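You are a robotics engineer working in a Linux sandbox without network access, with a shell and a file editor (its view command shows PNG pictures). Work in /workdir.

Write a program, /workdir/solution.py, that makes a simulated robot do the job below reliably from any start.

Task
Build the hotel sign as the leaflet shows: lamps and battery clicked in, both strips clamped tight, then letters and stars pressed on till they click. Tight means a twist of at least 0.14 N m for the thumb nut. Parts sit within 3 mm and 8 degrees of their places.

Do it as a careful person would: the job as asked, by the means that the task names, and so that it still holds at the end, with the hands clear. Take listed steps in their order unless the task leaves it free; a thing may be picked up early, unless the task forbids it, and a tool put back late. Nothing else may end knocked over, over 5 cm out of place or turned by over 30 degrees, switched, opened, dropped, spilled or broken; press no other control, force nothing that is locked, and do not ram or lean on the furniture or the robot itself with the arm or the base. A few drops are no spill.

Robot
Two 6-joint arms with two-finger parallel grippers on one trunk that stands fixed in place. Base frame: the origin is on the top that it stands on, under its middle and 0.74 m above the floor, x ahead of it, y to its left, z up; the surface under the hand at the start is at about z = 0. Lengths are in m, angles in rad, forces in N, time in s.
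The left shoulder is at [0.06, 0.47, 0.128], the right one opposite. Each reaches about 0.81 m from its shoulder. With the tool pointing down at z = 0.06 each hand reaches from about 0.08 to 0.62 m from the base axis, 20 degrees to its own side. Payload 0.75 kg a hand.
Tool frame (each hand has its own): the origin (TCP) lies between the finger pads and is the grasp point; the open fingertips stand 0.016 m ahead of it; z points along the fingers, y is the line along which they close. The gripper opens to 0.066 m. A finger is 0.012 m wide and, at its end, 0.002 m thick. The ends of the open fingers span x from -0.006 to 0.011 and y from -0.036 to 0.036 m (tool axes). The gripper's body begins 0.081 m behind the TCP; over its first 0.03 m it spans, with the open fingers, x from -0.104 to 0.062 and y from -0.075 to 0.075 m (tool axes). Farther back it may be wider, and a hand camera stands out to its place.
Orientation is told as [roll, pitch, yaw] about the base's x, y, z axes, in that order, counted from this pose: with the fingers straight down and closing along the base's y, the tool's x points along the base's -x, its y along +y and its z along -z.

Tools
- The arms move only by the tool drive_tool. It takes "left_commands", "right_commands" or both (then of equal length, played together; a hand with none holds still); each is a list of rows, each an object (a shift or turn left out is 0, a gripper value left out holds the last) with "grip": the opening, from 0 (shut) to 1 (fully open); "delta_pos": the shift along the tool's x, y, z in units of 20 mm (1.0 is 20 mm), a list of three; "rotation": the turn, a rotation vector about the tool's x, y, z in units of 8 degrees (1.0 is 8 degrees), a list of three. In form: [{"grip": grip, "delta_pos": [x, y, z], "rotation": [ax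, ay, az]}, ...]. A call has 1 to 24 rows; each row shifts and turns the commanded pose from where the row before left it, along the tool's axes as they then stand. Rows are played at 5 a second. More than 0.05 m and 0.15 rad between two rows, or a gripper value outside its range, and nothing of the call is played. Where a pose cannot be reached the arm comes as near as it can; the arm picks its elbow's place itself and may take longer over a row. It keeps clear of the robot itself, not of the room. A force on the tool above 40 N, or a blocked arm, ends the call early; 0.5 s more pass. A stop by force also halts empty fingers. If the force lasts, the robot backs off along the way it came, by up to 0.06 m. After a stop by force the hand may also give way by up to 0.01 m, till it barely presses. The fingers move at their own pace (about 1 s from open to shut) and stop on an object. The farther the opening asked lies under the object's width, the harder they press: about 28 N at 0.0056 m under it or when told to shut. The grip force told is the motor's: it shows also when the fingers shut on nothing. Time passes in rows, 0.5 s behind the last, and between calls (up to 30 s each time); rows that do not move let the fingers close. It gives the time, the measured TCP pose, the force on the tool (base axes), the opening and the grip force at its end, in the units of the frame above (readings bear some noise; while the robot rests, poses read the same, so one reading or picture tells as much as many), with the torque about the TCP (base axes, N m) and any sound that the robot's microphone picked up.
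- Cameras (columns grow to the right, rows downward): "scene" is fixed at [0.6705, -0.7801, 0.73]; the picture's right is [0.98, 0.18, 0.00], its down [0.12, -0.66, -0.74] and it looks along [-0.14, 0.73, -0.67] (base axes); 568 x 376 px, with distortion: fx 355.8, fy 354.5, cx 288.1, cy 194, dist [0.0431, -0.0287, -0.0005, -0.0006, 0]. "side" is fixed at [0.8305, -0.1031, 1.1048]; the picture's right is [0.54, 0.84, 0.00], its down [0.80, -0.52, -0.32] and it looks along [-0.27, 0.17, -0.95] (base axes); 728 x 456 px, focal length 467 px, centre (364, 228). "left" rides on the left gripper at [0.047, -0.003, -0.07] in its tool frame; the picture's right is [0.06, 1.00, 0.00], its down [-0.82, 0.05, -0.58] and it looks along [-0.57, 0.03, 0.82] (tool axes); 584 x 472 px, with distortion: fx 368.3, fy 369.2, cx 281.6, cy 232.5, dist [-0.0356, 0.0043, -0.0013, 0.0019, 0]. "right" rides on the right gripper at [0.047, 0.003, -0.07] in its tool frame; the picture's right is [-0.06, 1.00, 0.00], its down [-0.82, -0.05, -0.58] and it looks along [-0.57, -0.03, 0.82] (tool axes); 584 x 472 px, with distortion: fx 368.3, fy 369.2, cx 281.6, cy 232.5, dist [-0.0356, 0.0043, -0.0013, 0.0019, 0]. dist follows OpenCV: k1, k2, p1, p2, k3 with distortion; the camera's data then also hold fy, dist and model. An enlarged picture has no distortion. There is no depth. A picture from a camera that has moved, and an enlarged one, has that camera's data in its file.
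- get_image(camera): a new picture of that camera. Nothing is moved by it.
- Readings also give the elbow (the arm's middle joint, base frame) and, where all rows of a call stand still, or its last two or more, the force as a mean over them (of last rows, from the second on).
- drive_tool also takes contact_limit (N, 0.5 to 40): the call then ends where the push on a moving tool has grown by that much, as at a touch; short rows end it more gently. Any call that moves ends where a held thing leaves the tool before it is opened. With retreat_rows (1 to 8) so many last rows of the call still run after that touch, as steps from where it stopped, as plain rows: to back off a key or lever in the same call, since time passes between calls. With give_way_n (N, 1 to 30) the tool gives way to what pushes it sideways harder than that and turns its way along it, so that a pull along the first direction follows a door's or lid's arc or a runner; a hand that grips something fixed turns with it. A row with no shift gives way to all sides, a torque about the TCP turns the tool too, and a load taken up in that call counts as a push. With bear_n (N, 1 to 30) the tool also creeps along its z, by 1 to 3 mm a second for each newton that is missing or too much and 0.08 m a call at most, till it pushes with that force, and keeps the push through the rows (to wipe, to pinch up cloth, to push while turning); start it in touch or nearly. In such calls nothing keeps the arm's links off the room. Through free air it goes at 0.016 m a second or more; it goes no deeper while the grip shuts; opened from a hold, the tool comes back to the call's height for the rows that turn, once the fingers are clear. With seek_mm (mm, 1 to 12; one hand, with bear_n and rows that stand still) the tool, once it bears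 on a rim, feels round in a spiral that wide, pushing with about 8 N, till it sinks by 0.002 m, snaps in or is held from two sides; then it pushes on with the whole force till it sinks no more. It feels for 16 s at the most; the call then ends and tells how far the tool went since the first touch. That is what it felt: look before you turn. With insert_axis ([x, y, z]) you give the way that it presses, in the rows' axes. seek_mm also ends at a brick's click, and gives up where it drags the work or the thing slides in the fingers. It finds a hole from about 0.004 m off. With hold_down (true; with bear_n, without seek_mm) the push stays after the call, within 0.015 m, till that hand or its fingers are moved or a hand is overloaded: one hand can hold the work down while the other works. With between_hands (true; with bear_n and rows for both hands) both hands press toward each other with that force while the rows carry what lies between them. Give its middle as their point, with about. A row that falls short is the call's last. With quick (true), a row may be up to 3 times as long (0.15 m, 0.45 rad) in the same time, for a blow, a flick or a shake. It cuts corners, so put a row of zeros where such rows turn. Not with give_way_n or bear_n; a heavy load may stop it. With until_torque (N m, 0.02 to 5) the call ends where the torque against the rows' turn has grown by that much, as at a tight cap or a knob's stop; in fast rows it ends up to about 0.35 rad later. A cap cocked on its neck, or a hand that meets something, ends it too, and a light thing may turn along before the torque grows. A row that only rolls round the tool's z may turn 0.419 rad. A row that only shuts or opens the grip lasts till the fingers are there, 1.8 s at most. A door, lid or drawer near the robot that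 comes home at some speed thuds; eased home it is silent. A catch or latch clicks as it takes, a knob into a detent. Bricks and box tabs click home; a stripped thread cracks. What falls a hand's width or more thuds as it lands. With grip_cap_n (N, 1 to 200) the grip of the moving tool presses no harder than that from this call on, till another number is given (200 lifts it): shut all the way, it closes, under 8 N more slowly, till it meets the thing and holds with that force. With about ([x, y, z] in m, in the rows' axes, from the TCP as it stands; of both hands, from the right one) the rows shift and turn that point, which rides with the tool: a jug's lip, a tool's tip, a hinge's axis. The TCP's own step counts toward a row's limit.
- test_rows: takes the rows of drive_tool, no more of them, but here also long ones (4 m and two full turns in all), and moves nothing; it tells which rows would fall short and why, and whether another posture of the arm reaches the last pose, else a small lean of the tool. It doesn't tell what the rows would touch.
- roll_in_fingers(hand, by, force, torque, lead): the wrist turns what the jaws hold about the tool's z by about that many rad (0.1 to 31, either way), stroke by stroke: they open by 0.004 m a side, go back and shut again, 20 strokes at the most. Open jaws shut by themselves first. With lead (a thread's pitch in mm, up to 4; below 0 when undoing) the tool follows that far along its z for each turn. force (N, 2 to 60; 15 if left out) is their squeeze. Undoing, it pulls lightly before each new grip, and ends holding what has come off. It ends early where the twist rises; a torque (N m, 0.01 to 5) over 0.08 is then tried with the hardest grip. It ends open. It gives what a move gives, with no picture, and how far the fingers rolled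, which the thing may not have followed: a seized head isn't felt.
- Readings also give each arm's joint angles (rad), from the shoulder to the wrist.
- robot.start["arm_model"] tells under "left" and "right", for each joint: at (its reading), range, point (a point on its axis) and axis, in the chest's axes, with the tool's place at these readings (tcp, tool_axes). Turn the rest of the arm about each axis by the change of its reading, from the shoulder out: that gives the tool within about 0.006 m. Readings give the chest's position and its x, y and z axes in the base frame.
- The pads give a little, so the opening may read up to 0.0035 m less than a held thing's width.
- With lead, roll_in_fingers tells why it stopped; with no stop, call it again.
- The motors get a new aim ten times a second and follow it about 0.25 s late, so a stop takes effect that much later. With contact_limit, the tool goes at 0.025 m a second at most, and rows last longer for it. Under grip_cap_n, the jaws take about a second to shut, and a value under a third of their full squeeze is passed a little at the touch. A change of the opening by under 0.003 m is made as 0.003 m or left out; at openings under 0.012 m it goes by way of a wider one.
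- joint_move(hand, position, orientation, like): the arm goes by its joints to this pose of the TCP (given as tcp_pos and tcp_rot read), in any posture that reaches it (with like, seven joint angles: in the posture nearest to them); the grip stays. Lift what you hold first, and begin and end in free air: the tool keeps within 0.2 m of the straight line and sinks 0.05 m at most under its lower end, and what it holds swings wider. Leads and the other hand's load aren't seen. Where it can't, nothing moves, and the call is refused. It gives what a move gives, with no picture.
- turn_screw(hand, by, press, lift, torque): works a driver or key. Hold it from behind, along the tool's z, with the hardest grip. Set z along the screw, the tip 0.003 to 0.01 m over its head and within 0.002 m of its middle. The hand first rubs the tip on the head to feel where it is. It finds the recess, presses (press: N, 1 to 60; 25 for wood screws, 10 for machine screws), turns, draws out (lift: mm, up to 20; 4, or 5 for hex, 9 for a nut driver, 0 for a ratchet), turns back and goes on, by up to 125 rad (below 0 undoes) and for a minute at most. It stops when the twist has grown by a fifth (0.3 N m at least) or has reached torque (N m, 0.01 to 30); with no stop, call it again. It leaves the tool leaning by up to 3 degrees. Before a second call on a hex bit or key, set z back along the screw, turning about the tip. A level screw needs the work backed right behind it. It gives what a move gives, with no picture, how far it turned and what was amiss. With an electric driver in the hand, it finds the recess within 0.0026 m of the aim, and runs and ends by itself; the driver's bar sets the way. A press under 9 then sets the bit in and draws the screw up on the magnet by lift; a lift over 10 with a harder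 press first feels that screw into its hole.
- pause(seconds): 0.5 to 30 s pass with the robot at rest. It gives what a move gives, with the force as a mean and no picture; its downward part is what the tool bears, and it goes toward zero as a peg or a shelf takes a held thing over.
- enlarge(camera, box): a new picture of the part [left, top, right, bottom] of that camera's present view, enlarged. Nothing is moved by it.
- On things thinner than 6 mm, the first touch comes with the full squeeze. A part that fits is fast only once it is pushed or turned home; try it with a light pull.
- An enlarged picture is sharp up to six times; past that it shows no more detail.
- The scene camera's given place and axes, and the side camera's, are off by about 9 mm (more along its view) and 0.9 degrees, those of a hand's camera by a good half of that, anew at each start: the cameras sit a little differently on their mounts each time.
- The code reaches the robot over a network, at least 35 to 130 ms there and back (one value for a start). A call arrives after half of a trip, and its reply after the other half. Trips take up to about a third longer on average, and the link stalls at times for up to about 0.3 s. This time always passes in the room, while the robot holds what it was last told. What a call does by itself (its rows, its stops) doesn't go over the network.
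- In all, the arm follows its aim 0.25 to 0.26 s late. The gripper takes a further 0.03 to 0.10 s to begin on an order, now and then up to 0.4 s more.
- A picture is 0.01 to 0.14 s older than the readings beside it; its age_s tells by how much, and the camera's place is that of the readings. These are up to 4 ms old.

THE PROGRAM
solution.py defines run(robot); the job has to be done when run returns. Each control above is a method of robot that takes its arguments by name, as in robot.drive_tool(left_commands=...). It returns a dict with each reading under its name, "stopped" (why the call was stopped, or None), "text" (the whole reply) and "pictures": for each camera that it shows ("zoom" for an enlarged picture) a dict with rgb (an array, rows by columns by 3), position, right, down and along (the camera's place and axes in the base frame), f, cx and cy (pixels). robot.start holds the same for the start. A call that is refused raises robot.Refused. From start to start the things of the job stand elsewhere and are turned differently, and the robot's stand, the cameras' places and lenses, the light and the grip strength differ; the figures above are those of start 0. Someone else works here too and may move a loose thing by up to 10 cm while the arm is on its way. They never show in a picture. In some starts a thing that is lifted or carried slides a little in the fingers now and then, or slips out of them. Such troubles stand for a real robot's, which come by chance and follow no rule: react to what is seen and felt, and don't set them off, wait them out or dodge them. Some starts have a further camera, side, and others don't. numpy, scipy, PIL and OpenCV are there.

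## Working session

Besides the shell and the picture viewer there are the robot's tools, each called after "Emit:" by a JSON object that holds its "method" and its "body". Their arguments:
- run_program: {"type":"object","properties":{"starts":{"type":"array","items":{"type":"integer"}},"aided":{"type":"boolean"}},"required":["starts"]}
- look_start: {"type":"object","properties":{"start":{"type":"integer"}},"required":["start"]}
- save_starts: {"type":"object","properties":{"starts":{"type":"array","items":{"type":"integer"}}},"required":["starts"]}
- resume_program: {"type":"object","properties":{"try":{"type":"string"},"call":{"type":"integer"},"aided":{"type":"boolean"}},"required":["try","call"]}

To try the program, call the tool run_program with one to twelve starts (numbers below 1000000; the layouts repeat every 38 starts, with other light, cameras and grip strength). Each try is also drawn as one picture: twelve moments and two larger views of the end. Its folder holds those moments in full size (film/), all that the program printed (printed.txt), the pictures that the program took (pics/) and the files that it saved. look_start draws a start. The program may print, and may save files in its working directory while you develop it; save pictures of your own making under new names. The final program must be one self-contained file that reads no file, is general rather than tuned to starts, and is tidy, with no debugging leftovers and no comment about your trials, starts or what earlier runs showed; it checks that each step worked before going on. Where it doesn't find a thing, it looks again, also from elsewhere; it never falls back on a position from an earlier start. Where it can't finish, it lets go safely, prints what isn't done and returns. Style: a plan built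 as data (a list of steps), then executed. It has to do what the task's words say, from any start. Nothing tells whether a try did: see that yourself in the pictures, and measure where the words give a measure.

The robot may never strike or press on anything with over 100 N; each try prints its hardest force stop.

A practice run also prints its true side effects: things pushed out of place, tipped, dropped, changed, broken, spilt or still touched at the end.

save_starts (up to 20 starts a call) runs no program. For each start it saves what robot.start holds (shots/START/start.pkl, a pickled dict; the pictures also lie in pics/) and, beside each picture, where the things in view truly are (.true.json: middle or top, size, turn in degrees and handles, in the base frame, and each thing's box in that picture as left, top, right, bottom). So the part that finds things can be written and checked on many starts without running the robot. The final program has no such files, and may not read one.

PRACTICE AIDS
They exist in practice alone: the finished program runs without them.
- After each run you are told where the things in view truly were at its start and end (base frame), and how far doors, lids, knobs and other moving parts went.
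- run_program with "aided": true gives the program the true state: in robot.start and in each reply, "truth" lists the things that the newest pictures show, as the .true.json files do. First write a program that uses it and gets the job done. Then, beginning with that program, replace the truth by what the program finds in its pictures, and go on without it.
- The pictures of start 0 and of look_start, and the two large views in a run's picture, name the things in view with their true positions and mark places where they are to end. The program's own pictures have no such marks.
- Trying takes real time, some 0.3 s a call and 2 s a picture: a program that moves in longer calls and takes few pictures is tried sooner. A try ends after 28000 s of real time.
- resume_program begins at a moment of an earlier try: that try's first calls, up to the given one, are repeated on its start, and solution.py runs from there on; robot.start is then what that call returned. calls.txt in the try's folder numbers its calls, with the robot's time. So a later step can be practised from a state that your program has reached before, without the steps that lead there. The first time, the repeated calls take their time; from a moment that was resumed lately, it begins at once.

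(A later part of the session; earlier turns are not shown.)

```bash
cd /workdir && sed -n 331,520p src/i_build.py; cat src/j_run.py; cat exp/dbg.py
```

```text
            raise Trouble(f"the {thing.kind} hasn't come down on its seat")
        return target

    def click(self, kind, seat):
        hand, seat = self.fetch(kind, seat)
        thing, hand.heard = hand.load, ""
        self.enter(hand, seat)
        self.let_go(hand)
        for spot, most in zip(THUMB.get(kind, [(0, 0)]) * 4, (42, 48, 54, 60)):
            if "snap" not in hand.heard:
                self.thumb(hand, thing, seat, spot, most)
        if "snap" not in hand.heard:
            self.see_laid(hand, thing, seat, 1.3 * MM)
        self.keep(thing, seat)

    def lay(self, kind, seat):
        hand, seat = self.fetch(kind, seat)
        thing = hand.load
        self.enter(hand, seat)
        self.let_go(hand)
        off = inv(self.see_laid(hand, thing, seat, (8 if kind == "nut" else 4.5) * MM)) @ thing.pose
        self.keep(thing, seat @ (flat(0, 0, off[2, 3]) if kind == "nut" else level(off, 0)))

    def see_nut(self, hand, seat):
        """Where the fingertips should be to turn the nut, and how high the nut stands over its seat."""
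        view, (_, last) = hand.look(), self.world.built[-1]
        nut = Thing("nut", self.case.pose @ last)
        nut.pose = view.track(nut.shape, nut.pose, NEAR + spread((0.5, 0.5, 1.5), 0)).pose
        view.hide(nut.hull(view))
        camera, target = view.camera, self.see_seat(hand, view, "nut", seat)
        height = (inv(target) @ view.camera @ inv(camera) @ nut.pose)[2, 3]
        self.world.build(self.world.built[:-1] + [("nut", above(seat, max(height, 0)))])
        return target[:3, 3] + UP * NUT_GRIP, height

    def tighten(self, kind, seat):
        relief = self.world.relief()
        hand = min(self.hands, key=lambda h: self.spindle(h, self.case.pose @ seat, relief)[1])
        q, cost = self.spindle(hand, self.case.pose @ seat, relief)
        if not np.isfinite(cost):
            raise OutOfReach("no hand can turn the nut where it is")
        self.scene = apply(self.case.pose, seat[:3, 3])
        (first, last), upright = q[[0, -1], 5] - hand.error[5], hand.fk(q[0])
        self.travel(hand, above(upright, 0.06))
        hand.spread()
        self.see_seat(hand, hand.look(), "case", np.eye(4), anew=True)
        for height in (0.025, 0.002):
            goal, R = self.see_nut(hand, seat)[0], upright[:3, :3]
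            hand.glide(frame(R, goal + UP * height - R @ SPINDLE), grip=32 * MM, step=0.015)
        for _ in range(math.ceil(70 / (last - first))):
            for _ in range(3):
                goal, height = self.see_nut(hand, seat)
                point = apply(hand.pose, SPINDLE)
                if norm((goal - point) * (1, 1, 0.55)) < 1.4 * MM:
                    break
                hand.inch(point, goal - point)
            hand.grip(0)
            tight = self.twist(hand, last)
            hand.grip(32 * MM)
            if tight:
                self.rise(hand)
                if height > 2.5 * MM:
                    raise Trouble("the nut is stiff but not down")
                return self.world.build(self.world.built[:-1] + [(kind, seat)])
            for _ in range(3):
                if hand.tip[2] < goal[2] - 3.5 * MM:
                    hand.inch(hand.tip, UP * (goal[2] - hand.tip[2]))
            hand.roll(first, SPINDLE)
        raise Trouble("the nut doesn't come tight")

    def check_nut(self, hand):
        if abs(hand.width - 21 * MM) > 3 * MM:
            raise Trouble("the fingers have no hold of the nut")

    def twist(self, hand, last):
        """Turn the nut till the wrist is at its end or it is tight, which is then told."""
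        self.check_nut(hand)
        hand.roll(last, SPINDLE, until_torque=SNUG)
        for _ in range(20):
            self.check_nut(hand)
            if hand.torque > TIGHT or hand.q[5] > last - 0.1:
                break
            hand.roll(hand.q[5] + 0.2, SPINDLE)
        tight = hand.torque > TIGHT
        if hand.torque > 0.1:
            hand.roll(hand.q[5], SPINDLE)
        return tight

    def bring(self, jobs, *later, shunned=()):
        """Drag the case to where the hands reach the places of these parts with ease."""
        for k in range(8):
            drag = self.case_drag(jobs, list(later), shunned, 0.5 + 0.5 * k)
            if not drag:
                return
            self.drag(*drag)

    def drag(self, hand, hold, width, path):
        start, opening = self.case.pose, min(width + 12 * MM, OPEN)
        self.scene = start[:3, 3]
        self.travel(hand, above(start @ hold, CLEAR))
        hand.spread()
        case = self.see_seat(hand, hand.look(), "case", np.eye(4), anew=True)
        if apart(start, case) > 0.015:
            return
        hand.glide(above(case @ hold, 0.028), grip=opening)
        self.come_down(hand, self.see_seat(hand, hand.look(), "case", np.eye(4)) @ hold, opening)
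        hold = inv(self.case.pose) @ hand.pose
        hand.grip(0)
        behind = np.zeros(3)
        for part in np.array_split(path, math.ceil(len(path) / 5)) + [path[-1:]]:
            if abs(hand.width - width) > 5 * MM or hand.reply["stopped"] or apart(self.case.pose, path[-1]) < 4 * MM:
                break
            hand.glide(*shifted(part @ hold, behind + UP * 1.5 * MM), step=0.016)
            behind += (apply(part[-1] @ hold, TIP) - hand.tip) * (1, 1, 0)
            self.case.pose = level(hand.pose @ inv(hold), 0)
            self.see_case(hand, hand.look(), spread((2, 2, 1), (0.3, 0.3, 4)), 100, anew=False)
            if apart(self.case.pose, part[-1]) > 0.025:
                break
        hand.grip(min(hand.width + 12 * MM, OPEN))
        self.rise(hand)
        self.look_at_case(hand)

    def look_at_case(self, hand):
        for slant in (25, 40, 10):
            for view in self.peek(hand, self.case.pose[:3, 3], 0.25, slant * DEG):
                if self.see_case(hand, view, spread((5, 5, 1), (0.3, 0.3, 5)), 20) is not None:
                    return
        raise Trouble("the case can't be made out")

    def clear(self):
        for hand in self.hands:
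            self.park(hand)

    # after trouble

    def set_aside(self, hand):
        """Put down what a hand holds: on a free spot, where it came from, or else right below the hand."""
        thing = hand.load
        hand.grip(0)
        if hand.width > 3 * MM:
            hand.held = hand.width
            self.rise(hand)
            relief = self.world.relief(thing)
            _, _, pose, _ = self.onward(hand, thing, inv(hand.hold)[None], np.array([hand.width]), np.zeros(1), None)
            for pose in [pose] * (pose is not None) + [thing.origin]:
                free = (relief.height(apply(pose, thing.shape.point), 1) < pose[2, 3] + 5 * MM).all()
                if free and np.isfinite(relief.cost(hand, above(pose, 3 * MM) @ inv(hand.hold), hand.width)):
                    return self.put(hand, pose)
            P = np.vstack([apply(hand.pose @ hand.hold, thing.shape.point), hand.tip])
            hand.glide(shifted(hand.pose, -UP * (P[:, 2] - relief.height(P, 1)).min()), step=0.008)
        self.scene = hand.tip
        self.let_go(hand)
        self.world.things.remove(thing)

    def recover(self):
        """Empty the hands and look again at the case and at the place where things went wrong."""
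        self.failed, self.trying = self.failed + self.trying, []
        for hand in self.hands:
            if hand.load:
                self.set_aside(hand)
            elif hand.tip[2] < CLEAR - 0.01:
                self.let_go(hand)
        if not self.world.of("case"):
            return
        self.look_at_case(self.nearer(self.case.middle))
        for distance, slant in ((0.27, 27), (0.22, 5), (0.22, 40)):
            self.seek(self.scene * (1, 1, 0), distance, slant * DEG, True)
            if not any(n > 0 for kind, n in self.missing().items() if kind not in FURNITURE):
                return
        for kind in self.expected:
            if kind not in FURNITURE:
                self.hunt(kind, self.scene, 6, True)


# ---------------------------------------------------------------- the plan

Step = namedtuple("Step", "title skill arguments")


def make_plan():
    def places(kind, z, *xys):
        return [(kind, flat(x * MM, y * MM, z * MM)) for x, y in xys]

    lamps, battery = places("lamp", FLOOR, *LAMP_PLACES), places("battery", FLOOR, BATTERY_PLACE)
    strips = places("letter strip", RIM, (0, -ROW)) + places("star strip", RIM, (0, ROW))
    bars = places("bar", RIM + STRIP, (-END, 0), (END, 0))
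    nuts = places("nut", RIM + STRIP + BAR, (-END, 0), (END, 0))
    letters = [job for letter, x in LETTER_X.items() for job in places(letter, RIM + STRIP, (x, -ROW))]
    stars = places("star", RIM + STRIP, *((x, ROW) for x in STAR_X))
    return [
        Step("look round", Builder.look_round, ()),
        Step("set the case within reach", Builder.bring, (lamps, battery + strips + bars + nuts, letters + stars)),
        *(Step("click in a lamp", Builder.click, job) for job in lamps),
        Step("set the case within reach", Builder.bring, (battery + strips + bars + nuts, letters + stars)),
        *(Step("click in the battery", Builder.click, job) for job in battery),
        *(Step(f"lay on the {job[0]}", Builder.lay, job) for job in strips),
        *(Step("lay on a clamp bar", Builder.lay, job) for job in bars),
        *(step for job in nuts for step in (Step("put on a thumb nut", Builder.lay, job),
                                            Step("tighten that nut", Builder.tighten, job))),
        Step("set the case within reach", Builder.bring, (letters + stars,)),
        *(Step(f"press on the {job[0]}", Builder.click, job) for job in letters + stars),
        Step("take the hands away", Builder.clear, ()),
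    ]


def perform(builder, step, tries=10):
    """Do a step, with a fresh look and a new try after each trouble; tells whether it got done."""
    trouble, shunned = None, []
    for _ in range(tries):
        try:
            if trouble:
                builder.recover()
            if isinstance(trouble, OutOfReach):
                shunned.append(builder.case.pose)
                builder.bring([step.arguments] * 3, shunned=shunned)
            step.skill(builder, *step.arguments)
            return True
        except (Trouble, builder.robot.Refused) as error:
            trouble = error
            print(f"{step.title}: {error}")
    return False


def run(robot):
    builder, plan = Builder(robot), make_plan()
    for k, step in enumerate(plan):
        if not perform(builder, step):
            print("Not done:", "; ".join(s.title for s in plan[k:-1]))
            perform(builder, Step("let go", Builder.recover, ()), 2)
            perform(builder, plan[-1], 2)
            return
    print("The sign is built.")


import time, pickle, resource
_LOG=open('log.txt','w',buffering=1)
np.set_printoptions(precision=1,suppress=True,linewidth=220)
def log(*a): print(*a,file=_LOG)
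def six(d): return np.r_[d[:3]/MM,d[3:]/DEG]
def p4(T): return np.r_[T[:3,3]/MM,yaw_of(T)/DEG,tilt_of(T)/DEG]
def ints(a): return np.round(a).astype(int)
def lean_of(T): return round(math.acos(np.clip(-T[2,2],-1,1))/DEG*(1 if T[2,0]>=0 else -1))
_CALLS=[0]; _DEPTH=[0]
def _note(s,tag,r,q0):
    n=s.name
    extra=[(k,v) for k,v in r.items() if not k.startswith(('left','right','chest','time','text','stopped','pictures','truth','stops so'))]
    log('    ',n[0],tag,'#%d'%_CALLS[0],'t',r['time'],'tip',s.tip*1000,'dq',ints((s.q-q0)*1000),'lag',ints((s.aim-s.q)*1000),'F',s.force,'Mz',r[n+'_moment'][2],'w %.1f'%(s.width*1000),r[n+'_gripper_force'],r['stopped'] or '',extra or '')
def _wrap(name):
    f=getattr(Hand,name)
    def g(s,*a,**k):
        q0=s.q; _DEPTH[0]+=1
        try: r=f(s,*a,**k)
        finally: _DEPTH[0]-=1
        if not _DEPTH[0]: _note(s,name,s.reply,q0)
        return r
    setattr(Hand,name,g)
for _n in ('jump','play','glide','inch','bear','roll','grip','sink','rub'): _wrap(_n)
_N=[0]; _LAST=[]
def shot(v,items,tag,keep=False):
    im=np.clip(v.rgb,0,255).astype(np.uint8)[:,:,::-1].copy()
    free=v.free; v.free=getattr(v,'free0',free)
    _N[0]+=1
    pickle.dump(dict(png=cv2.imencode('.png',im)[1],f=v.f,c=v.c,free=cv2.imencode('.png',v.free)[1],camera=v.camera,poses=[T for _,T in items],built=_B[0].world.built if _B else []),open(f'v{_N[0]:03d}_{tag}.pkl','wb'))
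    for shape,T in items:
        _,uv,n,col,w,J=v.edges(shape,T)
        if not len(uv): continue
        gap,clear=v.match(uv,n,col,2)
        for p,g,c in zip(uv,gap,clear):
            x,y=p.round().astype(int)
            cv2.rectangle(im,(x,y),(x,y),(0,255,0) if abs(g)<1 and c>0.4 else (255,0,255),-1)
    v.free=free
    cv2.imwrite(f'v{_N[0]:03d}_{tag}.jpg',im,[1,90]); return 'v%03d'%_N[0]
def dump(sc,name='world.pkl'):
    pickle.dump(dict(things=[(t.kind,t.pose,t.shape is TRAY) for t in sc.world.things],state=sc.calibration.state),open(name,'wb'))
def after(cls,name):
    def deco(h):
        f=getattr(cls,name)
        def g(s,*a,**k):
            try: r=f(s,*a,**k)
            except Trouble as e:
                if not hasattr(e,'seen'):
                    e.seen=1; log('!!! TROUBLE in',name,e,shot(_LAST[0],[(t.shape,t.pose) for t in _B[0].world.things],'trouble') if _LAST else '')
                raise
            h(s,r,*a,**k); return r
        setattr(cls,name,g)
    return deco
_B=[]; _FIT=[]
@after(Hand,'look')
def _(s,v): _LAST[:]=[v]; v.free0=v.free.copy()
@after(View,'track')
def _(s,f,*a,**k): _FIT[:]=[f]
@after(World,'settle')
def _(s,f,*a,**k): _FIT[:]=[f]
@after(World,'find')
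def _(s,out,views,wanted,*a,**k):
    if any(n>0 for n in wanted.values()): log('  find',{k:n for k,n in wanted.items() if n>0},' | '.join('%s %s'%(o.kind,ints(p4(o.pose))) for o in out))
@after(Scout,'find_all')
def _(s,r,views,*a,**k): log('  shots',*[shot(v,[(t.shape,t.pose) for t in s.world.things],'survey') for v in views])
_CS=['']
@after(Scout,'see_case')
def _(s,T,h,v,*a,**k):
    _CS[0]='case %.2f %s'%(_FIT[0].support,None if T is None else p4(T))
    if T is None or not h.load and k.get('anew',True): log('  ',_CS[0],'err',h.error/DEG,shot(v,[(s.case.shape,s.case.pose if T is None else T)],'case'))
@after(Scout,'confirm')
def _(s,r,thing): log('  confirm',thing.kind,r,'%.2f'%_FIT[0].support,p4(thing.pose),shot(_LAST[0],[(thing.shape,thing.pose)],'confirm'))
@after(Scout,'survey')
def _(s,r): dump(s)
@after(Planner,'route')
def _(s,r,thing,seat): log('  route',thing.kind,ints(p4(thing.pose)),r[0] and (r[0].name,'lean',lean_of(r[1]),'open',round(r[2]*1000),'tip',ints(apply(inv(thing.pose)@r[1],TIP)*1000).tolist(),'elbow %.2f'%r[0].ik(r[1])[2]))
@after(Planner,'onward')
def _(s,r,hand,thing,holds,*a):
    if len(holds)==1: log('  onward %.1f'%r[0],r[2] is not None and (ints(p4(r[2])).tolist(),'SEAT' if r[3] is not None else 'REST','lean',lean_of(r[2]@holds[0]),'elbow %.2f'%hand.ik(r[2]@holds[0])[2]),'tip',apply(holds[0],TIP)*1000,'firm',firmness(thing.kind,holds))
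@after(Planner,'case_drag')
def _(s,r,*a): log('  DRAG',ints(p4(s.case.pose)),r and ('->',ints(p4(r[3][-1])).tolist(),r[0].name,ints(apply(r[1],TIP)*1000).tolist(),'lean',lean_of(r[1]),len(r[3])))
@after(Builder,'see_thing')
def _(s,r,hand,thing): log('  thing %.2f'%_FIT[0].support,p4(thing.pose),'change',six(r),shot(_LAST[0],[(thing.shape,thing.pose)],'thing'))
@after(Builder,'see_load')
def _(s,v,hand,doubt=None):
    if doubt is not None: log('  load %.2f'%hand.support,'K',hand.hold[:3,3]*1000,shot(v,[(hand.load.shape,hand.load.pose)],'load'))
@after(Builder,'sight')
def _(s,T,hand,seat,anew=False):
    P=hand.pose@hand.hold
    log('  sight %.2f rel'%hand.support,six(offset(T,P)),'K',hand.hold[:3,3]*1000,_CS[0],shot(_LAST[0],[(hand.load.shape,P),(s.case.shape,T@inv(seat))],'sight'))
@after(Builder,'see_nut')
def _(s,r,hand,*a): log('  nut height %.1f'%(r[1]*1000),'miss',(r[0]-apply(hand.pose,SPINDLE))*1000,_CS[0],shot(_LAST[0],[(s.case.shape,s.case.pose)],'nut'))
@after(Builder,'keep')
def _(s,r,thing,seat): log('  KEPT',thing.kind,p4(seat),shot(_LAST[0],[(s.case.shape,s.case.pose)],'kept'))
@after(Builder,'see_laid')
def _(s,T,hand,thing,*a): log('  laid rel',six(offset(T,thing.pose)),_CS[0],shot(_LAST[0],[(thing.shape,thing.pose)],'laid'))
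for _n in ('thumb','pick','put','fetch','enter','click','lay','tighten','bring','drag','recover'): after(Builder,_n)(lambda *a,**k:None)
class _Counted:
    def __init__(s,r): s.r=r; s.start=r.start; s.Refused=r.Refused
    def __getattr__(s,n):
        f=getattr(s.r,n)
        def g(*a,**k):
            try: out=f(*a,**k)
            except s.Refused as e: log('!!! REFUSED',n,e); raise
            _CALLS[0]+=1; return out
        return g
def _save(b,k):
    r=b.robot; rel=b.world.reliefs; b.world.reliefs={}; b.robot=None
    for h in b.hands: h.robot=None
    st=dict(things=[(t.kind,t.pose,t.shape is TRAY,t.misses) for t in b.world.things],built=b.world.built,expected=b.expected,cal=(b.calibration.state,b.calibration.doubt,[b.calibration.last[h] for h in b.hands]),
        hands=[{k:v for k,v in h.__dict__.items() if k not in('reply','error')} for h in b.hands],step=k,calls=_CALLS[0])
    pickle.dump(st,open(f'step{k:02d}.pkl','wb')); b.robot=r; b.world.reliefs=rel
    for h in b.hands: h.robot=r
def _restore(robot,f):
    st=pickle.load(open(f,'rb')); b=Builder.__new__(Builder); b.robot=robot; b.world=World(); b.scene=np.zeros(3); b.failed=[]; b.trying=[]; b.deeper=Counter(); b.expected=st['expected']
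    for k,T,tr,m in st['things']:
        t=Thing(k,T); t.misses=m; b.world.things.append(t)
        if tr: t.shape=TRAY
    b.world.build(st['built']); hs=[]
    for d in st['hands']:
        h=Hand.__new__(Hand); h.__dict__.update(d); h.robot=robot; h.reply=dict(stopped=None); hs.append(h)
    b.hands=b.left,b.right=tuple(hs); c=b.calibration=Calibration(b.hands); c.state[:]=st['cal'][0]; c.doubt=st['cal'][1]; c.known=True; c.last=dict(zip(hs,st['cal'][2]))
    b.ease={h:Ease(h,b.world.of('leaflet')) for h in b.hands}
    _CALLS[0]=st['calls']; return b,st['step']
RESUME=None; STOP=99; TRIES=8
def run(robot):
    robot=_Counted(robot); plan=make_plan()
    b,k0=_restore(robot,RESUME) if RESUME else (Builder(robot),0)
    _B[:]=[b]
    for k,step in list(enumerate(plan))[k0:STOP]:
        if k: _save(b,k)
        log('STEP',k,step.title,'call',_CALLS[0],'t',max(h.reply.get('time',0) for h in b.hands),'cpu %.0f MB %.0f'%(time.process_time(),resource.getrusage(resource.RUSAGE_SELF).ru_maxrss/1024))
        if not perform(b,step,TRIES): print('FAILED at',k,step.title); log('FAILED'); return
    log('DONE'); print('DONE')
```

```bash
cd /workdir && cat tmp/t40.py; echo ------; cat tmp/stand.py; echo ------; cat dev.py; echo -----; cat tmp/ed.py tmp/m.py tmp/plan.py; grep -n "STEP 1[01]" runs/031_start70/log.txt
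```

```text
from dev import *
def get(run,n):
    v,P=loadv(glob.glob('runs/%s/v%03d_*.pkl'%(run,n))[0]); w=World(); w.things=[Thing('case',P[-1])]; w.build(v.built); return v,P,w
if __name__=='__main__':
    v,P,w=get('031_start70',159); print([(k,p4(T)) for k,T in v.built])
    v.hide(Thing('bar',P[0]).hull(v))
    a=draw(v,[(w.things[0].shape,P[1]),(HANDLED['bar'],P[0])],2)
    v,P,w=get('031_start70',150)
    b=draw(v,[(w.things[0].shape,P[0])],2)
    cv2.imwrite('tmp/o.png',np.hstack([a[:700,300:],b[:700,:900]]))
------
import re,glob,sys,pickle,numpy as np
def vec(s): return np.array([float(x) for x in s.split()])
out=[]
for run in sorted(glob.glob('runs/02[6-9]_start*')+glob.glob('runs/03*_start*')):
    L=open(run+'/log.txt').read().split('\n'); kind=None
    for i,l in enumerate(L):
        if l.startswith('  route'): kind=l.split('route ')[1].split(' [')[0]
        if l.startswith('  sight') and i+1<len(L):
            a,b=L[i-1].split(),L[i+1].split()
            if len(a)>1 and len(b)>1 and a[1] in('sink','bear') and b[1]=='sink':
                up=vec(re.search(r'dq \[(.*?)\]',L[i+1])[1])[1]; dn=vec(re.search(r'dq \[(.*?)\]',L[i-1])[1])[1]
                lag=vec(re.search(r'lag \[(.*?)\]',L[i+1])[1])[1]
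                if lag<-25 and (a[1]=='bear' or dn>=0): out.append((run[5:],int(l.split()[-1][1:]),kind,vec(re.search(r'rel \[(.*?)\]',l)[1])))
pickle.dump(out,open('tmp/stand.pkl','wb'))
from collections import defaultdict
d=defaultdict(list)
for r,n,k,v in out: d[k if len(k)>1 else 'letter',r].append(v[2])
for k in sorted({k for k,_ in d}): print(k,' '.join('%s:%.1f(%d)'%(r.replace('_start','/'),np.median(v),len(v)) for (kk,r),v in d.items() if kk==k))
------
import pickle, glob, sys, time, json
_ns=globals()
for _f in sorted(glob.glob('/workdir/src/[a-m]_*.py')): exec(compile(open(_f).read(),_f,'exec'),_ns)
from mont import mont
def draw(v,items,scale=2,crop=None):
    im=cv2.resize(np.clip(v.rgb,0,255).astype(np.uint8)[:,:,::-1],None,fx=scale,fy=scale,interpolation=cv2.INTER_CUBIC)
    m=cv2.resize(v.free,None,fx=scale,fy=scale,interpolation=cv2.INTER_NEAREST)
    cs,_=cv2.findContours(m,cv2.RETR_LIST,cv2.CHAIN_APPROX_SIMPLE); cv2.drawContours(im,cs,-1,(255,120,0),1)
    for shape,T in items:
        _,uv,n,col,w,J=v.edges(shape,T)
        if not len(uv): continue
        gap,clear=v.match(uv,n,col,2)
        for p,g,c in zip(uv,gap,clear):
            x,y=((p+0.5)*scale-0.5).round().astype(int)
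            cv2.rectangle(im,(x,y),(x+(scale>1),y+(scale>1)),(0,255,0) if abs(g)<1 and c>0.4 else (255,0,255),-1)
    if crop is not None:
        x,y,r=[int(k*scale) for k in crop]; im=cv2.copyMakeBorder(im,r,r,r,r,0); x=np.clip(x,0,im.shape[1]-2*r); y=np.clip(y,0,im.shape[0]-2*r); im=im[y:y+2*r,x:x+2*r].copy()
    return im
def rectify(v,T,z,xr,yr,res,grid=10):
    xs=np.arange(xr[0],xr[1],res); ys=np.arange(yr[1],yr[0],-res); X,Y=np.meshgrid(xs,ys)
    uv=v.pixels(np.stack([X,Y,0*X+z],-1)*MM,T).astype(np.float32)
    im=np.clip(cv2.remap(v.rgb,uv,None,cv2.INTER_CUBIC),0,255).astype(np.uint8)[:,:,::-1].copy()
    if grid:
      for x in np.arange(np.ceil(xr[0]/grid)*grid,xr[1],grid):
        for y in np.arange(np.ceil(yr[0]/grid)*grid,yr[1],grid):
            cv2.drawMarker(im,(int(round((x-xr[0])/res)),int(round((yr[1]-y)/res))),(0,200,0) if abs(x)>1e-6 and abs(y)>1e-6 else (255,0,255),cv2.MARKER_CROSS,5,1)
    return im
def pk(f): return pickle.load(open(f,'rb'))
np.set_printoptions(precision=2,suppress=True,linewidth=160)
def six(d): return np.r_[d[:3]/MM,d[3:]/DEG]
def loadv(f):
    d=pk(f); v=View.__new__(View); v.rgb=(cv2.imdecode(d['png'],1)[:,:,::-1]+0.5 if 'png' in d else d['rgb']).astype(np.float32); v.f,v.c,v.free,v.camera=d['f'],d['c'],cv2.imdecode(d['free'],0) if 'png' in d else d['free'],d['camera']; v.built=d.get('built'); v.size=np.array(v.rgb.shape[1::-1]); v.plans={}; v.seeming=[]; return v,d['poses']
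class FakeRobot:
    def __init__(s,n): s.start=pk(f'/workdir/shots/{n}/start.pkl')
def restore(run,k):
    import __main__
    for n in ('Thing','Shape','Hand'): setattr(__main__,n,globals()[n])
    class U(pickle.Unpickler):
        def find_class(s,m,n): return globals()[n] if n in('Thing','Shape','Hand') else super().find_class(m,n)
    st=U(open(f'/workdir/runs/{run}/step{k:02d}.pkl','rb')).load(); b=Builder.__new__(Builder); b.robot=None; b.world=World(); b.scene=np.zeros(3); b.failed=[]; b.trying=[]; b.deeper=Counter(); b.expected=st['expected']
    for k,T,tr,m in st['things']:
        t=Thing(k,T); t.misses=m; b.world.things.append(t)
        if tr: t.shape=TRAY
    b.world.build(st['built']); hs=[]
    for d in st['hands']:
        h=Hand.__new__(Hand); h.__dict__.update(d); h.reply=dict(stopped=None); hs.append(h)
    b.hands=b.left,b.right=tuple(hs); c=b.calibration=Calibration(b.hands); c.state[:]=st['cal'][0]; c.doubt=st['cal'][1]; c.known=True
    b.ease={h:Ease(h,b.world.of('leaflet')) for h in b.hands}; return b
def p4(T): return np.r_[T[:3,3]/MM,yaw_of(T)/DEG,tilt_of(T)/DEG].round(1)
-----
def sub(f,old,new,n=1):
    f='/workdir/src/'+f if '/' not in f else f
    s=open(f).read(); assert s.count(old)>=1,(f,old); open(f,'w').write(s.replace(old,new) if n==0 else s.replace(old,new,n))
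def between(f,a,b,new):
    f='/workdir/src/'+f if '/' not in f else f
    s=open(f).read(); i=s.index(a); j=s.index(b,i) if b else len(s); open(f,'w').write(s[:i]+new+s[j:])
import cv2,glob,numpy as np,sys
from mont import mont
fs=[glob.glob('runs/%s/v%03d_*.jpg'%(sys.argv[1],int(n)))[0] for n in sys.argv[2:]]
mont(fs,3 if len(fs)!=4 else 2,'tmp/o.png',1.0,[f.split('/')[-1] for f in fs])
from dev import *
import resource
def load(run):
    n=int(run.split('start')[1])%38; b=Builder(FakeRobot(n)); d=pk(f'runs/{run}/world.pkl')
    for k,T,tr in d['things']:
        b.world.things.append(Thing(k,T))
        if tr: b.world.things[-1].shape=TRAY
    b.calibration.state[:]=d['state']; b.survey=lambda:None; b.look_round(); return b
def p3(T): return np.round(np.r_[T[:2,3]*1000,yaw_of(T)/DEG]).astype(int).tolist()
def lean(T): return round(math.acos(np.clip(-T[2,2],-1,1))/DEG*(1 if T[2,0]>=0 else -1))
def dry(b,trail):
    out=[]
    def drag(hand,hold,width,path):
        b.case.pose=path[-1]; out.append(f'-{hand.name[0]} w{width*1000:.0f} x{apply(hold,TIP)[0]*1000:.0f} l{lean(hold)} n{len(path)}-> {p3(b.case.pose)}')
    b.drag=drag
    for st in make_plan()[1:-1]:
        t=time.process_time()
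        if st.skill is Builder.bring:
            out.append(f'\n  BRING {p3(b.case.pose)}'); trail.append(b.case.pose); b.bring(*st.arguments); out.append('(%.0fs)\n   '%(time.process_time()-t))
        elif st.skill is Builder.tighten:
            c=[b.spindle(h,b.case.pose@st.arguments[1],b.world.relief()) for h in b.hands]; k=int(np.argmin([x[1] for x in c])); out.append('spin %s%d/%.1f;'%('lr'[k],len(c[k][0]),c[k][1]))
        else:
            kind,seat=st.arguments
            if not b.world.of(kind): out.append(f'no {kind};'); continue
            th=min(b.world.of(kind),key=lambda t:min(e.grip(t.middle) for e in b.ease.values())); msg=kind.replace(' strip','S')
            for _ in range(4):
                hand,T,op=b.route(th,b.case.pose@seat)
                if not hand: msg+=' NOWAY'; break
                hold=inv(th.pose)@T
                c,_,pose,turn=b.onward(hand,th,hold[None],np.array([min(holds_of(GRIPS[kind])[1],key=lambda x:abs(x+0.012-op))]),np.zeros(1),b.case.pose@seat,1.0)
                msg+=f' {hand.name[0]}{lean(T)}'
                if pose is None: msg+=' STUCK'; break
                if turn is not None: msg+='=%.1f'%c+('/e%.2f'%hand.ik(pose@hold)[2] if hand.ik(pose@hold)[2]<0.45 else ''); break
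                th.pose=level(pose,b.world.floor(kind,pose)); msg+=">"+("c" if pose[2,3]>0.015 else "")
            b.keep(th,seat); out.append(msg+(' (%.0fs)'%(time.process_time()-t) if time.process_time()-t>8 else '')+';')
    trail.append(b.case.pose)
    return ' '.join(out)
def sketch(b):
    im=np.full((330,520,3),255,np.uint8)
    f=lambda P:np.round(np.c_[(0.65-P[:,1])*400,(0.82-P[:,0])*400]).astype(np.int32)
    for t in b.world.things:
        cv2.polylines(im,[cv2.convexHull(f(apply(t.pose,t.shape.point)))],True,(0,0,0) if t.kind!='leaflet' else (0,140,255))
    for h in b.hands: cv2.circle(im,tuple(f(h.shoulder[None])[0].tolist()),int(0.58*400),(200,200,200))
    return im,f
if __name__=='__main__':
    ims=[]
    for run in sys.argv[1:]:
        t=time.process_time(); b=load(run); t1=time.process_time()-t; im,f=sketch(b); trail=[]
        print(run,'load %.0f'%t1,dry(b,trail),'\n  cpu %.0f MB %.0f'%(time.process_time()-t,resource.getrusage(resource.RUSAGE_SELF).ru_maxrss/1024),flush=True)
        for T,c in zip(trail[1:],((0,0,255),(0,180,0),(255,0,0))):
            cv2.polylines(im,[cv2.convexHull(f(apply(T,OUTLINE)))],True,c); cv2.circle(im,tuple(f(apply(T,[(0.12,-0.035,0)]))[0].tolist()),3,c,-1)
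        cv2.putText(im,run,(5,20),0,0.6,(0,0,0)); cv2.imwrite(f'tmp/plan_{run}.png',im)
389:STEP 10 lay on a clamp bar call 364 t 372.6 cpu 68 MB 242
418:STEP 11 lay on a clamp bar call 389 t 392.8 cpu 71 MB 242
```

```bash
cd /workdir && awk '/STEP 10/,0' runs/031_start70/log.txt | grep -v "^     " | cut -c1-200 | head -120
```

```text
STEP 10 lay on a clamp bar call 364 t 372.6 cpu 68 MB 242
  route bar [ 406 -283   16   91    0] ('right', 'lean', 0, 'open', 35, 'tip', [0, 0, -2], 'elbow 1.66')
  thing 0.97 [ 409.8 -279.6   14.4   90.1    0.1] change [ 3.3 -3.7 -2.  -0.   0.4 -1.1] v130
  thing 0.94 [ 410.1 -279.3   13.5   90.2    0.5] change [ 0.3 -0.4 -0.8 -0.4 -0.   0.1] v131
  load 0.88 K [ 2.8 -0.  13.3] v132
  onward 0.0 ([376, -237, 27, 93, 0], 'SEAT', 'lean', 1, 'elbow 1.64') tip [ 0.   1.2 -2.2] firm [0.]
  sight 0.86 rel [-1.8  0.6 64.   1.   0.3  0. ] K [ 2.7 -0.1 13.3] case 0.96 [ 369.7 -106.5    0.    92.5    0.2] v133
  sight 0.86 rel [-1.5  0.4 40.   0.4  0.3 -0.1] K [ 3.3 -0.1 13. ] case 0.95 [ 369.4 -106.6   -0.3   92.4    0.2] v134
  sight 0.84 rel [-0.9  0.4 25.8  0.5  0.2  0. ] K [ 3.4 -0.1 12.6] case 0.89 [ 369.5 -106.4    0.4   92.3    0.2] v135
  sight 0.85 rel [ 0.  -0.8 24.6  0.1 -0.1  0.1] K [ 3.5 -0.1 12.5] case 0.95 [ 369.5 -106.5   -0.2   92.3    0.2] v136
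  sight 0.83 rel [-0.8 -0.3 14.1  1.3  0.4  0.2] K [ 3.3 -0.1 12.4] case 0.94 [ 369.2 -105.9    0.    92.2    0.2] v137
  sight 0.85 rel [-0.1 -0.9  2.2  0.2  0.6 -0.2] K [ 2.7 -0.  12.8] case 0.91 [ 368.7 -105.5    0.1   92.2    0.2] v138
  laid rel [-0.2  0.2 -2.  -0.7 -0.1 -0.5] case 0.96 [ 369.3 -105.6    0.1   92.5    0.2] v139
  KEPT bar [-131.2    0.2   27.    -0.5    0. ] v140
STEP 11 lay on a clamp bar call 389 t 392.8 cpu 71 MB 242
  route bar [ 422 -337   17   77    0] ('right', 'lean', -28, 'open', 35, 'tip', [0, -2, -1], 'elbow 2.02')
  thing 0.97 [ 425.1 -331.    15.2   77.8    0.1] change [ 6.5 -1.1 -1.5  0.  -0.4  1.2] v141
  thing 0.98 [ 424.5 -330.6   14.7   77.9    0.1] change [ 0.3  0.6 -0.5 -0.1 -0.   0.1] v142
  load 0.89 K [ 3.9 -0.1 13.5] v143
  onward 5.7 ([366, -34, 31, 152, 0], 'REST', 'lean', -28, 'elbow 1.48') tip [ 0.2 -0.9 -1.8] firm [0.]
  route bar [361 -30  27 153   0] ('left', 'lean', -15, 'open', 35, 'tip', [0, 1, 3], 'elbow 0.69')
  thing 0.98 [369.7 -34.2  25.6 152.1   0.1] change [-9.4 -0.2 -1.4 -0.1 -0.  -0.4] v144
  route bar [370 -34  26 152   0] ('left', 'lean', -15, 'open', 35, 'tip', [0, 1, 3], 'elbow 0.61')
  thing 0.98 [369.2 -34.3  25.3 152.2   0.1] change [ 0.4  0.3 -0.3  0.  -0.   0.1] v145
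  thing 0.97 [368.6 -33.8  24.5 152.    0.1] change [ 0.8 -0.2 -0.7 -0.   0.  -0.2] v146
  load 0.90 K [ 5.3 -0.  17.1] v147
  onward 0.4 ([364, 25, 27, -88, 0], 'SEAT', 'lean', -15, 'elbow 1.04') tip [-0.   0.8  1.9] firm [0.]
   case 0.10 None err [-0.1  0.3  0.2 -0.1 -0.5  1.6] v148
!!! TROUBLE in sight the case can't be made out v149
  onward 1.7 ([413, 243, 6, 0, 0], 'REST', 'lean', -15, 'elbow 1.43') tip [-0.1  0.4  2.5] firm [0.]
   case 0.70 [ 373.5 -107.6   -0.1   92.4    0.3] err [ 2.   0.3 -0.4 -5.5  0.2  1.8] v150
  shots v151
  route bar [412 243   6   0   0] ('left', 'lean', 0, 'open', 35, 'tip', [0, 0, -1], 'elbow 1.56')
  thing 0.98 [411.8 244.    3.8   0.2   0.4] change [-0.4  1.2 -1.7  0.4 -0.  -0.2] v152
  thing 0.99 [411.5 243.5   3.9   0.1   0.3] change [-0.2 -0.6  0.1 -0.1  0.  -0.1] v153
  load 0.96 K [ 3.5  0.  16.1] v154
  onward 0.1 ([368, 23, 27, -88, 0], 'SEAT', 'lean', 0, 'elbow 0.85') tip [-0.   0.5  0.6] firm [0.]
  sight 0.80 rel [ 0.4  5.9 85.6 -1.2  1.1 -0.2] K [ 3.2  0.1 16.5] case 0.78 [ 369.3 -104.6   -0.3   93.3    1.2] v155
  sight 0.88 rel [-1.7  0.1 34.8  0.1 -0.1  0. ] K [ 3.   0.1 16.6] case 0.64 [ 368.9 -104.7    0.1   93.3    0.6] v156
  sight 0.91 rel [-0.5 -0.4 23.1 -0.4  0.5 -0.2] K [ 3.1  0.1 16.6] case 0.60 [ 368.7 -104.5   -0.1   93.5    0.5] v157
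  sight 0.89 rel [ 2.3  1.4 25.3  0.2 -0.4  0. ] K [ 3.3  0.  16.2] case 0.58 [ 368.8 -105.5   -0.2   93.7    0.6] v158
  sight 0.89 rel [ 1.   0.  24.2 -0.  -0.2 -0. ] K [ 3.2  0.1 16.3] case 0.58 [ 368.7 -104.9    0.2   93.7    0.3] v159
  sight 0.89 rel [ 0.8 -0.2 23.5 -0.3 -0.  -0.1] K [ 3.2  0.1 16.4] case 0.57 [ 368.9 -105.     0.2   93.7    0.4] v160
  sight 0.89 rel [ 1.  -0.3 23.2 -0.3  0.   0. ] K [ 3.2  0.1 16.4] case 0.58 [ 368.6 -104.7    0.4   93.6    0.3] v161
  sight 0.88 rel [-0.7 -0.7 26.4 -0.6  0.5  0.3] K [ 3.2  0.1 16.3] case 0.60 [ 368.6 -105.2   -1.6   93.5    0.5] v162
  sight 0.90 rel [ 1.2  2.2 24.3  0.5 -0.  -0.3] K [ 3.2  0.1 16.4] case 0.57 [ 368.8 -104.8    0.2   93.8    0.3] v163
  sight 0.91 rel [-1.1  1.3 24.8  0.5  0.6  0.1] K [ 3.2  0.1 16.4] case 0.56 [ 369.1 -105.5    0.    93.8    0.4] v164
  sight 0.91 rel [-1.1  1.3 24.9  0.6  0.5  0. ] K [ 3.1  0.1 16.4] case 0.57 [ 369.  -105.2   -0.    93.9    0.4] v165
  sight 0.91 rel [ 0.8  1.4 25.8  0.4 -0.  -0.2] K [ 3.2  0.1 16.4] case 0.58 [ 368.6 -105.2    0.1   93.8    0.4] v166
  sight 0.89 rel [ 2.9  2.7 24.9  0.7 -0.4 -0. ] K [ 3.3  0.  15.9] case 0.57 [ 368.6 -105.1    0.6   93.8    0.5] v167
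  sight 0.90 rel [ 3.1  2.8 24.8  0.7 -0.5  0.2] K [ 3.5  0.  15.8] case 0.56 [ 368.3 -104.6    0.3   93.7    0.4] v168
  sight 0.89 rel [ 2.4  3.2 26.3  0.7 -0.6  0.3] K [ 3.5  0.  15.7] case 0.57 [ 368.4 -104.9   -0.3   93.5    0.5] v169
  sight 0.90 rel [ 2.   1.2 25.5  0.5 -0.2 -0.4] K [ 3.5  0.  15.7] case 0.57 [ 368.8 -104.1    0.1   93.8    0.3] v170
  sight 0.87 rel [ 1.   1.7 26.9  0.2  0.1  0.1] K [ 3.5  0.  15.8] case 0.62 [ 368.1 -105.1   -0.7   93.5    0.6] v171
  sight 0.90 rel [ 0.5  1.4 25.1  0.7  0.6 -0.2] K [ 3.3  0.1 16. ] case 0.57 [ 368.3 -104.4    0.6   93.9    0.3] v172
  sight 0.90 rel [ 0.6  1.3 24.9  0.6  0.6 -0.2] K [ 3.3  0.1 16.1] case 0.58 [ 368.3 -104.2    0.5   93.9    0.3] v173
  sight 0.91 rel [-0.9  1.  26.   0.1  1.   0.1] K [ 3.2  0.1 16.2] case 0.58 [ 367.8 -104.5   -0.2   93.6    0.4] v174
  sight 0.91 rel [ 1.7  3.1 25.8  0.9  0.3 -0.3] K [ 3.4  0.  15.9] case 0.58 [ 367.9 -104.1    0.2   93.7    0.3] v175
  sight 0.90 rel [-0.1  2.  25.6  0.5  0.8 -0.2] K [ 3.2  0.1 16.2] case 0.57 [ 368.1 -104.3    0.3   93.9    0.3] v176
  sight 0.90 rel [ 0.   2.6 26.   0.6  0.8  0.1] K [ 3.2  0.1 16.2] case 0.58 [ 368.8 -103.8    0.1   93.9    0.4] v177
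  sight 0.91 rel [ 1.   3.5 25.6  0.8  0.5  0.1] K [ 3.2  0.1 16.2] case 0.59 [ 368.8 -103.4    0.3   93.9    0.3] v178
  sight 0.90 rel [ 0.7  3.6 26.1  0.6  0.8  0.2] K [ 3.2  0.1 16.1] case 0.63 [ 368.  -104.1   -0.6   93.7    0.5] v179
  sight 0.91 rel [ 0.9  3.6 25.4  0.6  0.6  0.1] K [ 3.2  0.1 16.1] case 0.60 [ 368.1 -103.8    0.    93.7    0.4] v180
  sight 0.89 rel [ 0.9  4.6 27.3  1.1  0.4  0.4] K [ 3.4  0.  15.9] case 0.64 [ 367.5 -104.5   -0.5   93.5    0.5] v181
  sight 0.90 rel [ 0.5  0.3 25.4  0.1  0.3 -0.1] K [ 3.3  0.1 16. ] case 0.55 [ 368.2 -104.     0.5   93.7    0.3] v182
  sight 0.90 rel [ 0.7  0.2 24.8  0.   0.3 -0.2] K [ 3.3  0.1 16. ] case 0.55 [ 367.8 -103.9    0.7   93.7    0.2] v183
  sight 0.90 rel [ 0.4  0.5 26.7 -0.2  0.6  0.1] K [ 3.3  0.1 16. ] case 0.62 [ 367.1 -104.5   -0.4   93.4    0.5] v184
  sight 0.90 rel [ 0.8  0.2 24.7  0.1  0.9 -0.4] K [ 3.2  0.1 16.1] case 0.57 [ 368.2 -103.2    0.5   94.     0.2] v185
  sight 0.91 rel [ 0.2  1.3 25.5  0.2  1.1  0.1] K [ 3.2  0.1 16.1] case 0.59 [ 367.4 -103.9   -0.    93.7    0.4] v186
  sight 0.89 rel [-1.3  2.7 25.4  0.7  1.3 -0.1] K [ 3.1  0.1 16.2] case 0.57 [ 367.5 -104.2    0.6   93.8    0.3] v187
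  sight 0.89 rel [ 0.8  3.  25.8  0.5  0.9  0.3] K [ 3.2  0.1 16.1] case 0.62 [ 367.1 -103.8   -0.3   93.7    0.4] v188
  sight 0.89 rel [-0.7  2.8 27.7  0.6  0.9  0.5] K [ 3.2  0.1 16.2] case 0.64 [ 366.9 -104.9   -0.6   93.4    0.5] v189
  sight 0.89 rel [-0.9  2.3 28.1  0.6  0.8  0.3] K [ 3.2  0.1 16.2] case 0.62 [ 366.4 -105.6   -0.6   93.3    0.4] v190
  sight 0.89 rel [-4.1  2.9 28.8  0.7  0.7  0.2] K [ 3.3  0.1 16. ] case 0.56 [ 366.3 -109.    -1.    93.3    0.4] v191
  sight 0.90 rel [ 0.5  3.1 28.9  0.8  0.6  0.1] K [ 3.3  0.  15.7] case 0.59 [ 365.9 -104.7   -0.8   93.3    0.2] v192
  sight 0.90 rel [ 0.4  2.9 28.1  0.6  0.6  0. ] K [ 3.4  0.  15.6] case 0.61 [ 366.3 -104.7    0.1   93.3    0.2] v193
  sight 0.90 rel [ 0.6  3.  28.1  0.6  0.6  0. ] K [ 3.5  0.  15.4] case 0.62 [ 366.5 -104.8    0.3   93.3    0.2] v194
  sight 0.89 rel [ 3.   2.2 25.7  0.6  0.3 -0.4] K [ 3.4  0.  15.4] case 0.57 [ 367.  -103.6    1.5   93.9    0.2] v195
  sight 0.90 rel [ 1.8  0.7 25.9  0.2  0.9  0. ] K [ 3.5  0.  15.4] case 0.57 [ 367.4 -103.1    0.9   93.9    0.2] v196
  sight 0.89 rel [ 1.3  0.2 25.6 -0.3  1.2 -0. ] K [ 3.4  0.  15.6] case 0.57 [ 366.6 -103.4    0.6   93.7    0.3] v197
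  sight 0.89 rel [ 1.3  0.3 26.4 -0.3  1.3  0.1] K [ 3.4  0.  15.6] case 0.60 [ 366.2 -103.5    0.2   93.6    0.4] v198
  sight 0.85 rel [ 1.   0.5 27.8 -0.3  1.4  0.4] K [ 3.4  0.  15.6] case 0.64 [ 365.7 -104.2   -0.5   93.3    0.4] v199
  sight 0.91 rel [ 0.7  1.5 25.2  0.1  1.5 -0.3] K [ 3.3  0.  15.7] case 0.57 [ 367.1 -103.2    0.9   93.8    0.2] v200
  sight 0.92 rel [-2.4  1.  28.4 -0.3  2.2  0.5] K [ 3.2  0.  15.9] case 0.63 [ 365.8 -104.9   -1.1   93.4    0.5] v201
  sight 0.90 rel [ 1.9  1.5 25.9  0.2  1.2  0.1] K [ 3.4 -0.  15.5] case 0.59 [ 367.  -103.     0.7   93.8    0.3] v202
  sight 0.91 rel [-0.6  2.  25.6  0.1  2.2 -0.5] K [ 3.2  0.  15.8] case 0.58 [ 366.9 -102.8    0.6   94.     0.4] v203
  sight 0.92 rel [-0.5  1.4 25.5  0.1  2.3 -0.4] K [ 3.2  0.  15.9] case 0.59 [ 367.2 -102.7    0.6   94.1    0.3] v204
  sight 0.91 rel [-0.4  1.4 26.1 -0.2  2.3  0.2] K [ 3.2  0.  15.9] case 0.62 [ 366.3 -102.4    0.1   93.9    0.4] v205
  sight 0.92 rel [-0.4  1.3 25.5 -0.1  2.4 -0.1] K [ 3.1  0.  15.9] case 0.60 [ 366.6 -102.3    0.5   94.1    0.4] v206
  sight 0.91 rel [-0.8  1.6 27.4 -0.2  2.3  0.5] K [ 3.2  0.  15.9] case 0.65 [ 365.8 -103.2   -0.5   93.6    0.5] v207
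  sight 0.89 rel [ 2.4  2.6 26.8  0.3  1.4  0.2] K [ 3.4 -0.  15.5] case 0.63 [ 366.1 -102.5    0.2   93.7    0.4] v208
  sight 0.89 rel [ 3.1  2.7 25.8  0.4  1.4 -0.3] K [ 3.4 -0.  15.4] case 0.60 [ 366.7 -102.2    1.    94.     0.4] v209
  sight 0.90 rel [ 3.4  2.8 25.7  0.3  1.5 -0.4] K [ 3.5 -0.  15.4] case 0.62 [ 366.7 -101.8    0.9   94.     0.5] v210
  sight 0.89 rel [ 3.5  2.9 25.8  0.3  1.5 -0.4] K [ 3.5 -0.  15.3] case 0.63 [ 366.5 -101.6    0.7   94.     0.5] v211
  sight 0.91 rel [-0.8  1.  27.7 -0.6  2.6  0.1] K [ 3.4  0.  15.6] case 0.66 [ 365.6 -102.3   -0.8   93.7    0.6] v212
  sight 0.89 rel [ 1.1  2.5 27.3  0.   2.  -0. ] K [ 3.4 -0.  15.6] case 0.65 [ 366.  -101.8   -0.3   93.8    0.5] v213
  sight 0.90 rel [ 1.9  3.  26.9  0.1  2.  -0.1] K [ 3.4 -0.  15.4] case 0.65 [ 365.4 -101.8   -0.    93.8    0.4] v214
  sight 0.90 rel [ 2.1  2.9 26.1  0.   2.1 -0.2] K [ 3.4 -0.  15.4] case 0.63 [ 365.8 -101.6    0.7   93.9    0.5] v215
  sight 0.91 rel [ 2.2  3.2 26.9  0.   2.2 -0.1] K [ 3.5 -0.  15.4] case 0.65 [ 365.7 -101.3   -0.2   93.9    0.4] v216
!!! TROUBLE in enter the bar doesn't go on v217
  onward 1.5 ([300, 418, 0, 0, 0], 'REST', 'lean', 1, 'elbow 2.26') tip [ 0.   0.5 -0.1] firm [0.]
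   case 0.69 [ 367.4 -102.1   -0.    93.6    0.2] err [ 3.   0.4 -0.6 -5.5  0.2  1.7] v218
  confirm star True 0.66 [457.  317.9   5.9  51.6   0.4] v219
  confirm star True 0.80 [473.1 374.9   5.3  48.7  22. ] v220
  shots v221
  route bar [302 417   0   0   0] ('left', 'lean', 0, 'open', 35, 'tip', [0, 0, -1], 'elbow 2.24')
  thing 0.97 [297.9 418.3   1.8   0.3   0.4] change [-4.5  0.9  1.8  0.3  0.2  0.1] v222
  thing 0.98 [300.  417.7   1.3   0.3   0.4] change [ 2.1 -0.6 -0.5 -0.1  0.1 -0. ] v223
  load 0.92 K [ 4.  -0.2 17. ] v224
  onward 0.2 ([359, 29, 27, -86, 0], 'SEAT', 'lean', 3, 'elbow 0.97') tip [ 0.1 -0.   1.5] firm [0.]
  sight 0.80 rel [-0.9  3.8 77.8  0.4  0.4  0.5] K [ 3.8 -0.1 17.3] case 0.79 [365.5 -99.4   0.1  93.7   0.4] v225
  sight 0.89 rel [-3.6 -0.5 33.6 -0.2  0.9  0.2] K [ 3.7 -0.1 17.4] case 0.67 [ 366.  -100.8   -0.3   93.7    0.4] v226
  sight 0.89 rel [-1.5 -0.2 24.7 -0.3  0.6 -0.1] K [ 3.7 -0.2 17.2] case 0.64 [ 366.6 -101.     0.3   93.9    0.5] v227
  sight 0.89 rel [ 0.1  0.6 24.7 -0.  -0.  -0.1] K [ 3.9 -0.2 16.9] case 0.65 [ 366.4 -100.8    0.1   93.9    0.3] v228
  sight 0.90 rel [ 0.1  0.6 24.5  0.1 -0.3 -0.1] K [ 4.  -0.2 16.8] case 0.65 [ 366.1 -100.8   -0.    93.9    0.2] v229
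  sight 0.90 rel [ 0.1  0.6 24.5  0.2 -0.4 -0.1] K [ 4.  -0.2 16.8] case 0.65 [ 366.3 -101.1   -0.    93.9    0.2] v230
  sight 0.90 rel [ 0.1  0.6 24.6  0.2 -0.3 -0.1] K [ 4.  -0.2 16.8] case 0.66 [ 366.3 -101.    -0.    93.9    0.2] v231
  sight 0.90 rel [ 0.1  0.7 24.5  0.1 -0.5  0.2] K [ 4.  -0.2 16.8] case 0.65 [ 366.8 -100.7   -0.1   93.9    0.2] v232
  sight 0.90 rel [ 0.1  0.7 24.7  0.  -0.5  0. ] K [ 4.  -0.2 16.8] case 0.66 [ 366.2 -101.    -0.    93.9    0.2] v233
  sight 0.92 rel [-0.   0.8 24.5  1.  -0.5  0.4] K [ 3.9 -0.2 16.7] case 0.67 [ 366.2 -100.9   -0.1   93.9    0.2] v234
```

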